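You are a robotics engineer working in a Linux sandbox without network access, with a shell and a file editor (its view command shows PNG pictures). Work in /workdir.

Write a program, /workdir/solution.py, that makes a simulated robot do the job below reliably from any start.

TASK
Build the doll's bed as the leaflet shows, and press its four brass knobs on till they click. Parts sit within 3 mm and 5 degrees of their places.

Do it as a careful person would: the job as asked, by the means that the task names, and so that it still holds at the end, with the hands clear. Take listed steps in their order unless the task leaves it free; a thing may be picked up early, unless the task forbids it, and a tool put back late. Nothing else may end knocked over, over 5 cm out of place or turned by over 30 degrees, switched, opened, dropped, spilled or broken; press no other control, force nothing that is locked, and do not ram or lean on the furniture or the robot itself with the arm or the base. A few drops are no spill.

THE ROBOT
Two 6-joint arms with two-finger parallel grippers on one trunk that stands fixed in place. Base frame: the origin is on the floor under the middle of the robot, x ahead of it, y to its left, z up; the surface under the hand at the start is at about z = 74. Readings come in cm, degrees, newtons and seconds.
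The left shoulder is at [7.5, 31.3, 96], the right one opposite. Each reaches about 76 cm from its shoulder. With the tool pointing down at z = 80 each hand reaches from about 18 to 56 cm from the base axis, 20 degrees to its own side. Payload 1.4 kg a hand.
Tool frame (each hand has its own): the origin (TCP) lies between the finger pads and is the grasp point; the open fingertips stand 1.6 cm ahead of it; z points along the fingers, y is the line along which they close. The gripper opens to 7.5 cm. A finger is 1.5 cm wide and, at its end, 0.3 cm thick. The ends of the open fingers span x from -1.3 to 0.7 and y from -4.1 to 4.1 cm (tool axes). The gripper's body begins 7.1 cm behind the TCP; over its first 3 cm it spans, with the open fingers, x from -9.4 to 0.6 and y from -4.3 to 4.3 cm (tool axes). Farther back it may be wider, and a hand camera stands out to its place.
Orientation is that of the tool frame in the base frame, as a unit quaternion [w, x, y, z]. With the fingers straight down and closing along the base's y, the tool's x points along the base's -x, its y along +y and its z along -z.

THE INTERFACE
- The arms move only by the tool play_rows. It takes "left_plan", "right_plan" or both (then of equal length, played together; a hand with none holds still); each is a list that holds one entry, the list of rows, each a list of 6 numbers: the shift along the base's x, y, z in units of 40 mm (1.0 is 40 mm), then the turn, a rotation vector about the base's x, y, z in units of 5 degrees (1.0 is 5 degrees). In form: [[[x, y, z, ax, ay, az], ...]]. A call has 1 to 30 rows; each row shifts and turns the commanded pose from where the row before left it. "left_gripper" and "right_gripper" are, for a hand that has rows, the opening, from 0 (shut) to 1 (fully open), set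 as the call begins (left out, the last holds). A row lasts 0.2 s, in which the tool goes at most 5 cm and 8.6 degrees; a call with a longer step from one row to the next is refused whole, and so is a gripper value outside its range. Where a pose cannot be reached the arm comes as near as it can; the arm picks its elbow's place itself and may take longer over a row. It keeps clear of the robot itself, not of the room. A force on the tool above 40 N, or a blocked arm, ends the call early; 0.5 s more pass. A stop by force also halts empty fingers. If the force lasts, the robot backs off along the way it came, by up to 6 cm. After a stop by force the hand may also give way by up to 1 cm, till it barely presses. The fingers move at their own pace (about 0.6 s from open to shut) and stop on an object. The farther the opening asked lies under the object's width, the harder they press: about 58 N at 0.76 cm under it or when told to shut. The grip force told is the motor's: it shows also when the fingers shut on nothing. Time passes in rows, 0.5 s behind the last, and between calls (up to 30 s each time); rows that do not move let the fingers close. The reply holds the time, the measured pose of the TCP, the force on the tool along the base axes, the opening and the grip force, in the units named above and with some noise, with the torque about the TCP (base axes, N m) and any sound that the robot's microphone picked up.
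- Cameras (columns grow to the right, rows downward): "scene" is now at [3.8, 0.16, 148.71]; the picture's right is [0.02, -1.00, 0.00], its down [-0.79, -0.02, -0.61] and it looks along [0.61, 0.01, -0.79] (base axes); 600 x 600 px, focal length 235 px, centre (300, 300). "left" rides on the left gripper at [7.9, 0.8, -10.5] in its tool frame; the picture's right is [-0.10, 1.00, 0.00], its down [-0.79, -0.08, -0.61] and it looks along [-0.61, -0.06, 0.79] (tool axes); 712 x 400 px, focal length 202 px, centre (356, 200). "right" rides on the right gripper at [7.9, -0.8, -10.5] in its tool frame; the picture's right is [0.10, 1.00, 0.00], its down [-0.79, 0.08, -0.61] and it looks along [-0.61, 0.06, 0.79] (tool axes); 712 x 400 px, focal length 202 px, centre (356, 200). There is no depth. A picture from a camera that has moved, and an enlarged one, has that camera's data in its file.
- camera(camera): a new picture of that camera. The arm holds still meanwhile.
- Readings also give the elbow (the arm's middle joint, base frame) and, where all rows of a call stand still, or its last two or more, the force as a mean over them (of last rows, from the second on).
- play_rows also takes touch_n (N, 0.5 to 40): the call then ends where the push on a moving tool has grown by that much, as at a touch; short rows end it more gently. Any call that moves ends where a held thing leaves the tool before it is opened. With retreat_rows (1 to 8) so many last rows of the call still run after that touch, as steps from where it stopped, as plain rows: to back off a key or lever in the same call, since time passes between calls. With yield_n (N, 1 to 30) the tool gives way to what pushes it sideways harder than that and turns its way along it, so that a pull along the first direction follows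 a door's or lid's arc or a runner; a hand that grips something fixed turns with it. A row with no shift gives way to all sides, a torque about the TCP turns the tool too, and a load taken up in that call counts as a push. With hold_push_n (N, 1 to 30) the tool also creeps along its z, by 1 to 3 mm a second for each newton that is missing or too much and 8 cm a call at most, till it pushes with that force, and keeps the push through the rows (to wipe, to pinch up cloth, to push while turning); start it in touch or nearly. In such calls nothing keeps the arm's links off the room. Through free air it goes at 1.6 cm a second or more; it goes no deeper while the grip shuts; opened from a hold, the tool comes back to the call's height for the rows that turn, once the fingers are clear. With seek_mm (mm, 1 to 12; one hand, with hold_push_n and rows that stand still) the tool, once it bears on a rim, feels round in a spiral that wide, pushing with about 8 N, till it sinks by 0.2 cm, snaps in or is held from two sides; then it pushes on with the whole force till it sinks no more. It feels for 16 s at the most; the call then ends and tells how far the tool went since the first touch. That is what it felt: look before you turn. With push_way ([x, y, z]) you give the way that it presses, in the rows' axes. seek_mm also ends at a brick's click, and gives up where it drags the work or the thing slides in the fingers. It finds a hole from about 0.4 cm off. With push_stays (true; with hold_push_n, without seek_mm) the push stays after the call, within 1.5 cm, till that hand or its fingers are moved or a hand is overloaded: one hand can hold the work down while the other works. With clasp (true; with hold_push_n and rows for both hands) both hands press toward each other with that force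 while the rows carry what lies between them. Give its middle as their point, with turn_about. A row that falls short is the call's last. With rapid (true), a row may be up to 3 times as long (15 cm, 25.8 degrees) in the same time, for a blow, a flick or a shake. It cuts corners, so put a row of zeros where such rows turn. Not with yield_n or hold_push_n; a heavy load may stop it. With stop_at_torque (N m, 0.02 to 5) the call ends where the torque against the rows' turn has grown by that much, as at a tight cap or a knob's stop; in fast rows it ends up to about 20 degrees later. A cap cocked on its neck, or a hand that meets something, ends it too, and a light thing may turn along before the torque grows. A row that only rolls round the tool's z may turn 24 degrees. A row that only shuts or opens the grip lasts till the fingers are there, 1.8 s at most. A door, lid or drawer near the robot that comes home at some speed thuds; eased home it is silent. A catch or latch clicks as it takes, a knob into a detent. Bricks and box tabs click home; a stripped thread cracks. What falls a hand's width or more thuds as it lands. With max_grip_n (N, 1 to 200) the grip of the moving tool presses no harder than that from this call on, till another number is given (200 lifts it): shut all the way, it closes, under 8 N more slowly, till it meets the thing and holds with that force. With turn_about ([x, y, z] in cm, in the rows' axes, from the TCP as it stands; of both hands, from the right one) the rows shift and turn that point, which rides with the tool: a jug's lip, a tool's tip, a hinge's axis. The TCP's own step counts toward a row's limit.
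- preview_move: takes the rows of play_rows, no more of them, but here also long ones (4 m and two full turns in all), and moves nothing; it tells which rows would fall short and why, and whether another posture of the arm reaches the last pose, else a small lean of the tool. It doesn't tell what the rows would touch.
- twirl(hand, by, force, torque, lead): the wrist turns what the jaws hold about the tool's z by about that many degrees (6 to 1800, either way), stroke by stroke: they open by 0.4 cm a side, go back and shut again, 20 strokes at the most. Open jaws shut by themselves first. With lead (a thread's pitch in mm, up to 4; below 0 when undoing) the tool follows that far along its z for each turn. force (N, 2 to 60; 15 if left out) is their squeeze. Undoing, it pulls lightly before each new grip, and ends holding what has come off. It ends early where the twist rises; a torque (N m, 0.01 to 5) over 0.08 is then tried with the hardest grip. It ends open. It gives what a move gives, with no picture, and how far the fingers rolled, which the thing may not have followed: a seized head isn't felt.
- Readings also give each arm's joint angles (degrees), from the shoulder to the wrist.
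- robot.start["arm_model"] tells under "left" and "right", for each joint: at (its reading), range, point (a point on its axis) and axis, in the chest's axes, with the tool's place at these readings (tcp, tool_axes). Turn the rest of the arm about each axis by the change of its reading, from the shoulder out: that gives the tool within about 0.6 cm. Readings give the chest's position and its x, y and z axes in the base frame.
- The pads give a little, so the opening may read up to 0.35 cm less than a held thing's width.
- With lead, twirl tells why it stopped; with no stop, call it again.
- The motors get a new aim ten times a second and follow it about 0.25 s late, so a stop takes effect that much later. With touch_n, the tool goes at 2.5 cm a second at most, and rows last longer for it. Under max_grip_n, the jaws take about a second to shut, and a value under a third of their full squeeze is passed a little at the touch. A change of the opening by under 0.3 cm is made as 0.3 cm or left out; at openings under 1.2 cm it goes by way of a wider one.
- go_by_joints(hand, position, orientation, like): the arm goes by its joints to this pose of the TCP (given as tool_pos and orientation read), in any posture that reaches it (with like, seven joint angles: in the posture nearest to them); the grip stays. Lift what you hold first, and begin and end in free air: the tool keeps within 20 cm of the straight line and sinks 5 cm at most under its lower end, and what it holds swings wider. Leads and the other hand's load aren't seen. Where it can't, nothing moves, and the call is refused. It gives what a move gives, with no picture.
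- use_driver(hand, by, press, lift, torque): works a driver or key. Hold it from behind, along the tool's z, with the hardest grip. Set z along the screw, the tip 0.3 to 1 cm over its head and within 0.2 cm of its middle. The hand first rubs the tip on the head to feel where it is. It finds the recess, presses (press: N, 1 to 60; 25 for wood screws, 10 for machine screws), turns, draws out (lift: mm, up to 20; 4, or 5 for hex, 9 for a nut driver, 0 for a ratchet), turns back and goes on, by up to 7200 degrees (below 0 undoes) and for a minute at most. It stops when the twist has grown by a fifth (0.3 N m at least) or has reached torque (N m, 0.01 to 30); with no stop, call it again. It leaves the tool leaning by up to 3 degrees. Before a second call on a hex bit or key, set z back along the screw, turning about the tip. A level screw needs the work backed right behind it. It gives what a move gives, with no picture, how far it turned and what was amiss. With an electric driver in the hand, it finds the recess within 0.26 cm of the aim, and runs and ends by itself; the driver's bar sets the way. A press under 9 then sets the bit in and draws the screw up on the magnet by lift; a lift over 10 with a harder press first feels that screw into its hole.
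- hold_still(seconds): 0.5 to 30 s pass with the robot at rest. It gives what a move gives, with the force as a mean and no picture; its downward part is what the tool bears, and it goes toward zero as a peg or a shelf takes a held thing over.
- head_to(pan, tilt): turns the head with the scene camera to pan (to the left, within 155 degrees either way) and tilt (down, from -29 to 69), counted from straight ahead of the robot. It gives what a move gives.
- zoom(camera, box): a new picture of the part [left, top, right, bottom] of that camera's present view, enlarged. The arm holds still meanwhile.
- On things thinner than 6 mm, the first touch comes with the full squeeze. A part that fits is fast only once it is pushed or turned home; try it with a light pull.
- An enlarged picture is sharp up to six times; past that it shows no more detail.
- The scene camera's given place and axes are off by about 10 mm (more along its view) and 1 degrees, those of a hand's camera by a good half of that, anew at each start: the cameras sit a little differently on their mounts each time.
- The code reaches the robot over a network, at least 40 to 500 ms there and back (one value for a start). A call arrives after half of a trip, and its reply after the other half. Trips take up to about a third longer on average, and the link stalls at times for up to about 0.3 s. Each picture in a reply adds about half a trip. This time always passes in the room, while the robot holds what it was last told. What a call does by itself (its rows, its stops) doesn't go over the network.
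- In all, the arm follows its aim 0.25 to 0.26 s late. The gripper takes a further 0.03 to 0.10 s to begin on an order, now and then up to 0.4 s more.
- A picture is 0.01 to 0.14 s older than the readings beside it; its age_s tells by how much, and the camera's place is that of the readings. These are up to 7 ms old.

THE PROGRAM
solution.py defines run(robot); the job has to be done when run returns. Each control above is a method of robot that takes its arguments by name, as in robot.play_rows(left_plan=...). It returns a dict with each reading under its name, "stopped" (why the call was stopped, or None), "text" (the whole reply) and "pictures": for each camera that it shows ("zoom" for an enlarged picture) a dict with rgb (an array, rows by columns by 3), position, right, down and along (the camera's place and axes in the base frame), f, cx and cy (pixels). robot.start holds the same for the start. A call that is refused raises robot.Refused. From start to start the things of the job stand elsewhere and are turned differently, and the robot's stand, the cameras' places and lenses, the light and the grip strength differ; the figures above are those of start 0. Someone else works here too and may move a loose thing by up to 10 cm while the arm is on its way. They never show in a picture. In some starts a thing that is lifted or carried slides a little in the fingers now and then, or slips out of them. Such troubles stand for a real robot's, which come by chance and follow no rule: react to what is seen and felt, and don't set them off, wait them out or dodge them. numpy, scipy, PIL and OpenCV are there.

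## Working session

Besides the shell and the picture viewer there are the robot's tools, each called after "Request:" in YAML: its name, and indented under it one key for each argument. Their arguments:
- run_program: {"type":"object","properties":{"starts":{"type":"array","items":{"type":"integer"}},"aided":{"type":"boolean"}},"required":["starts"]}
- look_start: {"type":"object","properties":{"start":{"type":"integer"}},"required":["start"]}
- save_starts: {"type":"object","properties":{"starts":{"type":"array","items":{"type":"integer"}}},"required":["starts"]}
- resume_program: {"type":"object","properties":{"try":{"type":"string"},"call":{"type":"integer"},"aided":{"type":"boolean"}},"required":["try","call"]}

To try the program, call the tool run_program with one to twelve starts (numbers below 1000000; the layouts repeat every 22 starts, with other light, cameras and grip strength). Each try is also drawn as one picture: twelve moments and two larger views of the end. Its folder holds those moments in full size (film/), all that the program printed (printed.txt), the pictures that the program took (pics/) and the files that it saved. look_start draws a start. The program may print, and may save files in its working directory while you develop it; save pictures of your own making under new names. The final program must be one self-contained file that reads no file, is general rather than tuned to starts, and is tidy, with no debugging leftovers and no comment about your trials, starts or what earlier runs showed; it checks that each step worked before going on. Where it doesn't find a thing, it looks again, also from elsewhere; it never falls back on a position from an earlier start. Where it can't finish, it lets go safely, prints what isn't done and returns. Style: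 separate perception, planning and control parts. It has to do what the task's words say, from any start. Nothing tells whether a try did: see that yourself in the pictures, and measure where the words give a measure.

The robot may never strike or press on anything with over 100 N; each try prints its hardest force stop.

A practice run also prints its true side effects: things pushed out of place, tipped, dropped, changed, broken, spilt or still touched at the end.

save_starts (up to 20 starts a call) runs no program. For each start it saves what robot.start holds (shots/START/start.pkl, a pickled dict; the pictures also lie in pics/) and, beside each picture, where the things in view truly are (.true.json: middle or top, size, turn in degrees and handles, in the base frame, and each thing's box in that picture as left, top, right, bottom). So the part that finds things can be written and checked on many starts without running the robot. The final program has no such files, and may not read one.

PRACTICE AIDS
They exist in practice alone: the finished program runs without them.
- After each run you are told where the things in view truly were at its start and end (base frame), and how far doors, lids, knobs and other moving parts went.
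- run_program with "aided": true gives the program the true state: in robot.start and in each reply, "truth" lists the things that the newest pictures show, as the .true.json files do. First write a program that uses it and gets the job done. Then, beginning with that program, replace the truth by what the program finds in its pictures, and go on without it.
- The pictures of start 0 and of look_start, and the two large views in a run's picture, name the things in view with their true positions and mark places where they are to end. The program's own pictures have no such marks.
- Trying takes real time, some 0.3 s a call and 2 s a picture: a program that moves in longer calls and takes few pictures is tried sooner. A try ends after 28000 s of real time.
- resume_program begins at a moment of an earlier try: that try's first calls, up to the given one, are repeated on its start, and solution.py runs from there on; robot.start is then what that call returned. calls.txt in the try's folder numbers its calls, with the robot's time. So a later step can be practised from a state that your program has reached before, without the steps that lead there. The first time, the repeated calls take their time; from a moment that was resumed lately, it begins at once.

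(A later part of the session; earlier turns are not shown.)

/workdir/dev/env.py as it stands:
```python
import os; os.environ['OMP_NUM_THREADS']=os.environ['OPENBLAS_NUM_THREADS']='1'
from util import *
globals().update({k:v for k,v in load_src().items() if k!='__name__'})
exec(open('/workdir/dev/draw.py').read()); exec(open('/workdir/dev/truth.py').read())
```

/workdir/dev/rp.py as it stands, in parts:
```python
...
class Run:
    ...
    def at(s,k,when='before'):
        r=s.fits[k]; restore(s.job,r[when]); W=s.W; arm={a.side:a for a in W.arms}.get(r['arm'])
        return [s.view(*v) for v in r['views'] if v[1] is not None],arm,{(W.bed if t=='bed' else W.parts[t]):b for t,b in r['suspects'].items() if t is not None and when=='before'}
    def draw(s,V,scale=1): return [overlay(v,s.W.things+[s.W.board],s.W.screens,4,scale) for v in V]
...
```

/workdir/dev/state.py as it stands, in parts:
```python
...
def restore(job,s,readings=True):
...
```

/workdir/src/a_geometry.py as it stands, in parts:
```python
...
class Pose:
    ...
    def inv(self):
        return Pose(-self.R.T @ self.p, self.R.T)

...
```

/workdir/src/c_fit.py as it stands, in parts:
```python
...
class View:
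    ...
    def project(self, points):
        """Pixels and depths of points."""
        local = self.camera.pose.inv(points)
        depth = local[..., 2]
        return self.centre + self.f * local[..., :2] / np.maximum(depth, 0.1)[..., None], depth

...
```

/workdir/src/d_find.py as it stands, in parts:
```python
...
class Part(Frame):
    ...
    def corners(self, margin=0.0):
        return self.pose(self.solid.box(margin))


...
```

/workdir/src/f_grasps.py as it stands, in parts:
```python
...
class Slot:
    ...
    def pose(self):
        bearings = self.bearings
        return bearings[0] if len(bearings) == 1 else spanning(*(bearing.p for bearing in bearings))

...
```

```bash
cd /workdir; cut -c1-260 runs/016_start6/log.txt | tail -50; cat runs/016_start6/calls.txt | tail -22 | tr '\n' ';'
```

```text
   0    0.0 cwd /workdir/runs/016_start6 (0.0, 6)
   1    1.0 anchor l [ 0.14 -7.46 -0.43  0.13  0.03  0.04]
   2    4.1 mv l 10 d [ 28.33 -30.85  -5.06 -10.78  -0.24  22.9 ] e [-0.2  -0.65  0.   -0.36 -0.61 -0.09]
   3    5.2 anchor r [-0.02 -7.13 -0.2   0.07 -0.06 -0.04]
   4    8.8 mv r 12 d [ -5.27 -54.48  -8.7   16.23  -0.95   0.92] e [-0.46 -0.89 -0.29 -0.08 -0.94  0.4 ]
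   8    8.8 found ['tall end(55.40,18.77,74.90 y-0.0 t0.0)', 'short end(51.95,1.94,74.90 y45.9 t0.0)', 'tall panel(47.74,-30.79,75.50 y-0.0 t0.0)', 'short panel(47.74,-25.79,75.50 y-0.1 t0.0)', 'slat(28.99,15.00,74.00 y91.9 t0.0)', 'slat(39.07,41.28,74.90 y89.
   9   18.6 mv l 12 d [-35.24  66.69 -30.3    9.63   0.52  -0.35] e [-0.01 -0.04  0.16  0.3   0.24 -0.85]
  10   18.6 FIT#0 v1 q0.73 | tool 0.81,5.4  0.2s
  11   22.2 mv l 9 d [ 36.44 -12.98  29.99 -20.7    1.78   3.08] e [ 0.06 -0.27  0.29 -0.46 -0.09  0.28]
  12   22.2 FIT#1 v1 q0.71 | tool 0.34,0.2  0.2s
  13   26.2 mv l 11 d [ -1.04 -52.77  -0.09  11.58  -1.86  -2.07] e [ 0.2  -0.59 -0.98  0.44  0.12 -0.21]
  14   30.0 mv r 12 d [ 35.95  66.94 -30.2    9.38   0.98   0.13] e [ 0.06 -0.14  0.38 -0.06  0.42  0.54]
  15   30.0 FIT#2 v1 q0.85 | tool 0.58,2.8  0.2s
  16   33.0 mv r 6 d [-21.06  -9.73  26.21 -18.38  -0.93   8.29] e [-0.03 -0.11 -0.12 -0.05  0.01  0.  ]
  17   33.0 FIT#3 v1 q0.84 | tool 0.24,0.7  0.1s
  17   33.0 ---- fill tall end
  17   33.0  MOVE slat (28.92,15.05,74.00 y91.8 t0.0) -> park (33.54,41.27,75.10 y87.1 t0.0) left cost 10.1 rough True lean 25
  18   40.3   mv r 11 d [-14.42 -56.08   3.9    9.21   0.42  -9.28] e [-0.57 -0.71 -0.19  0.09 -0.01  0.  ]
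  19   45.3   mv l 19 d [-46.49  34.62  67.69 -74.18  -1.46  46.12] e [ 0.16 -0.03  0.01 -0.21 -0.24  0.33]
  20   45.3    FIT#4 v1 q0.75 | tool 0.84,0.7  0.1s
  20   45.3   inspect True slat (29.00,15.30,74.00 y91.6 t0.0) moved 0.25,0 T[29.7, 14.7, 74.7] y92.0 t0 d[ 0.7  -0.6  -0.05]
  20   45.3   room 4.80 0.63
  21   47.6   mv l 3 d [-0.46  5.14  0.4  -5.38  0.8  -0.76] e [ 0.02 -0.15 -0.19  0.29  0.19 -0.21]
  21   47.6   steer [ 0.5 -0.2  0.3  0.1 -0.1  0.   0.5 -0.2  0.3]
  22   49.5   mv l 4 d [-0.02  5.34  1.41 -6.72 -0.23  0.24] e [-0.02 -0.22 -0.14  0.13  0.14  0.25]
  22   49.5   steer [ 0.8 -0.8  0.3  0.2 -0.3  0.   0.7 -0.8  0.3]
  23   51.3   mv l 3 d [ 0.02  4.58  0.8  -5.17 -0.17 -0.23] e [-0.19 -0.11  0.21 -0.32 -0.07 -0.27]
  23   51.3   steer [0.3 0.3 0.1 0.1 0.2 0.  0.3 0.3 0.1]
  24   52.9    grip 0.00 -> 2.12
  25   54.1     !! play_rows stopped in row 3 (left hand): the force on the tool passed its limit at 40 N (the readings are from after the stop); the commanded pose is now the measured one stopped in row 3 (left hand): the force on the tool passed its limit at
  25   54.1   mv l 5 d [ -0.01 -13.97  -3.8   17.83   0.07  -0.05] e [ -0.08  12.14   3.64 -15.42   0.58   0.05]
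  25   54.1   SETBACK the arm stopped: stopped in row 3 (left hand): the force on the tool passed its limit at 40 N (the readings are from after the stop); the commanded pose is now the measured one
  25   54.1 ---- take_stock
  26   55.4  anchor l [-0.07 -1.19 -0.04  0.8   0.05  0.01]
  27   62.2    !! play_rows None heard: thud
  28   66.4  mv l 45 d [  65.18    3.52  -27.69   41.4   -12.12 -112.53] e [-0.12  0.2   0.03  0.13 -0.27 -0.12]
  29   66.4  FIT#5 v1 q0.41 | slat 0.23,1.0 q0.90/56 (33.13,40.74,79.85 y87.1 t1.3) | tool 0.39,0.6 POOR ['slat(39.19,41.27,74.90 y89.1 t0.0)q0.29/97', 'rail(59.53,49.45,74.83 y88.9 t3.1)q0.28/224'] 0.1s
  29   66.4  SURVEY
  33   66.4   FIT#6 v1 q0.83 | bed 0.00,0.0 POOR ['knob(29.92,-21.15,74.33 y-89.6 t91.8)q0.37/63'] 0.2s
  34   70.8  mv l 5 d [  0.14   8.05   3.51 -12.59  -0.77   0.19] e [-0.03 -0.2   0.04 -0.26  0.24  0.23]
  34   70.8  steer [0.  0.3 0.4 0.  0.1 0.  0.  0.3 0.6]
  34   70.8  room 3.60 0.80
  35   72.0   grip 3.60 -> 3.59
  36   74.2  mv l 5 d [ 0.02 -8.18 -4.   12.19 -0.01 -0.03] e [ 0.04 -0.21  0.13 -0.07  0.05  0.02]
  37   79.2  mv l 19 d [-17.8  -47.18 -41.3   44.09  12.67  67.81] e [ 0.22 -0.43 -0.13  0.08  0.28  0.23]
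  37   79.2  SURVEY
  37   79.2 END stopped
16 33.0 s play_rows;17 33.2 s camera;18 40.3 s play_rows;19 45.3 s play_rows;20 45.5 s camera;21 47.6 s play_rows;22 49.5 s play_rows;23 51.3 s play_rows;24 52.9 s play_rows;25 54.1 s play_rows;26 55.4 s go_by_joints;27 62.2 s play_rows;28 66.4 s play_rows;29 66.6 s camera;30 67.1 s camera;31 67.5 s zoom;32 67.8 s zoom;33 68.2 s zoom;34 70.8 s play_rows;35 72.0 s play_rows;36 74.2 s play_rows;37 79.2 s play_rows;
```

View /workdir/runs/016_start6/film.png

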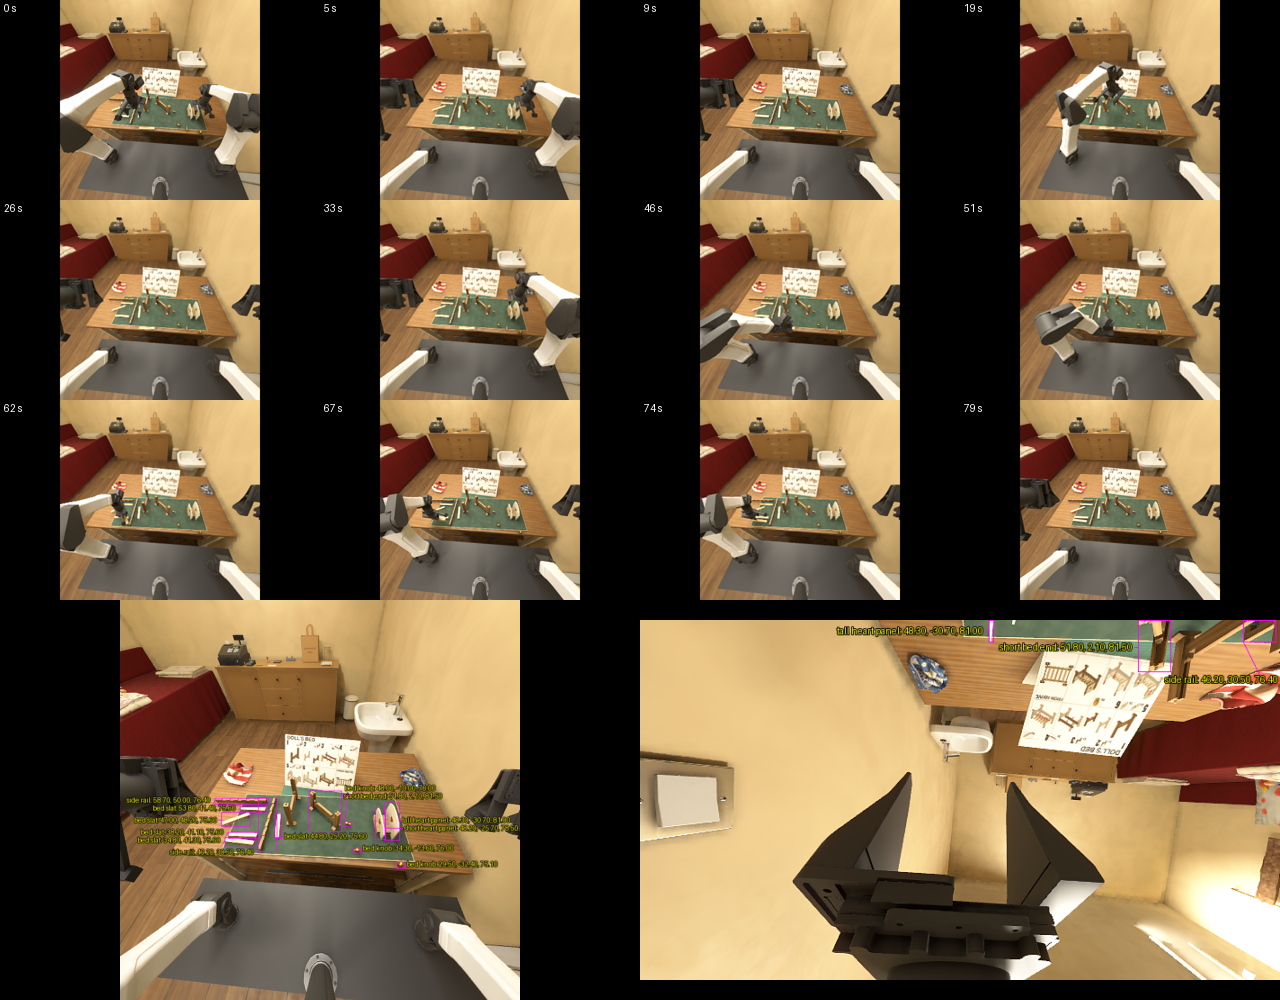

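```bash
cd /workdir; cat > /tmp/a.py <<'E'
import sys,re; sys.path.insert(0,'/workdir/dev')
from rp import *
np.set_printoptions(precision=2,suppress=True,linewidth=200)
r=Run('016_start6'); W=r.W
V,arm,S=r.at(4,'after'); ins=[x for x in r.R if x['t']=='inspect'][0]; restore(r.job,ins['after'])
slat=W.parts[-1]; print('board',W.board.pose.p,W.board.pose.yaw,'slat',slat.pose.p,slat.pose.yaw, 'gap',W.board.pose.inv(slat.corners())[:,0].max()+18)
for m in [x for x in r.R if x['t']=='move' and 21<=x['n']<=25]:
    t=arm.calibration.pose(m['q']); print(m['n'],'F',m['F'],'T',m['T'],'tool',t.p,'z',t.R[:,2],'y',t.R[:,1])
    for op in (4.8,2.12):
        for s in (1,-1):
            tips=t(np.array([(x,s*(op/2+y),z) for x,y,z in ((.6,0,1.6),(-.5,0,1.6),(.6,.26,1.6),(-.5,.26,1.6),(-1.96,0,0))]))
            if m['n'] in (23,25): print('   op',op,'x from board edge',(W.board.pose.inv(tips)[:,0]+18),'z over felt',tips[:,2]-74.9)
ims=r.draw(V); 
v=V[0]; px=v.project(slat.pose.p)[0].astype(int); im=cv2.resize(v.rgb[max(px[1]-70,0):px[1]+70,px[0]-125:px[0]+125],None,fx=3,fy=3,interpolation=cv2.INTER_CUBIC)
from PIL import Image; Image.fromarray(im).save('/tmp/l.png')
E
python /tmp/a.py; grep -a "^  25 .*!!" runs/016_start6/log.txt | cut -c200-700
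```

```text
board [48.3   5.24 74.9 ] -0.09129113984485224 slat [29.  15.3 74. ] 91.62101483395566 gap -0.1106026418388808
21 F [-0.2, 0.3, -1.5] T [-0.04, 0.0, 0.03] tool [28.72 15.63 79.52] z [ 0.34 -0.25 -0.91] y [0.94 0.03 0.34]
22 F [-0.1, 0.0, -0.7] T [-0.02, -0.06, -0.1] tool [28.79 15.58 77.76] z [ 0.34 -0.25 -0.91] y [0.94 0.02 0.34]
23 F [-0.3, 0.9, -2.1] T [-0.04, 0.01, -0.01] tool [28.65 15.66 76.26] z [ 0.34 -0.25 -0.91] y [0.94 0.03 0.34]
   op 4.8 x from board edge [1.16 1.1  1.41 1.34 0.47] z over felt [0.59 0.86 0.68 0.95 2.67]
   op 4.8 x from board edge [-3.34 -3.4  -3.58 -3.65 -4.04] z over felt [-1.06 -0.79 -1.15 -0.88  1.02]
   op 2.12 x from board edge [-0.09 -0.16  0.15  0.09 -0.79] z over felt [0.13 0.4  0.22 0.49 2.21]
   op 2.12 x from board edge [-2.08 -2.15 -2.33 -2.39 -2.78] z over felt [-0.6  -0.33 -0.69 -0.42  1.48]
25 F [-1.4, 0.3, 0.7] T [0.02, -0.07, -0.01] tool [27.54 15.76 76.94] z [ 0.3  -0.25 -0.92] y [0.95 0.02 0.31]
   op 4.8 x from board edge [ 0.02 -0.04  0.27  0.21 -0.6 ] z over felt [1.16 1.43 1.24 1.51 3.25]
   op 4.8 x from board edge [-4.54 -4.61 -4.79 -4.85 -5.17] z over felt [-0.31 -0.04 -0.39 -0.12  1.78]
   op 2.12 x from board edge [-1.25 -1.31 -1.   -1.07 -1.88] z over felt [0.75 1.02 0.83 1.1  2.84]
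   op 2.12 x from board edge [-3.27 -3.33 -3.52 -3.58 -3.89] z over felt [0.1  0.37 0.02 0.29 2.19]
 row 3 (left hand): the force on the tool passed its limit at 40 N (the readings are from after the stop); the commanded pose is now the measured one
```

View /tmp/l.png

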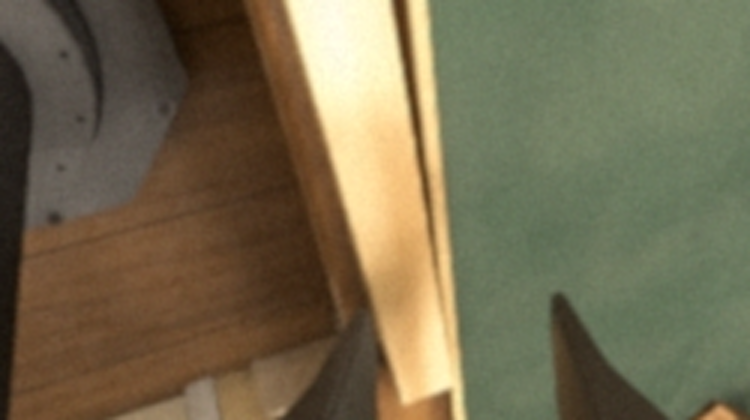

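```bash
cd /workdir && wc -l src/*.py && ls runs | tail -20 && cat dev/cfg.json
```

```text
   264 src/a_geometry.py
   115 src/b_models.py
   213 src/b_robot.py
   302 src/c_fit.py
   287 src/d_find.py
   304 src/e_world.py
   238 src/f_grasps.py
   402 src/g_plan.py
   162 src/h_drive.py
   379 src/i_hand.py
   229 src/j_job.py
  2895 total
013_start2
013_start3
013_start4
013_start7
013_start8
013_start9
014_start10
014_start11
014_start13
014_start19
014_start22
014_start24
014_start25
014_start31
014_start4
014_start5
014_start7
014_start8
015_start0
016_start6
{"limit":75}
```

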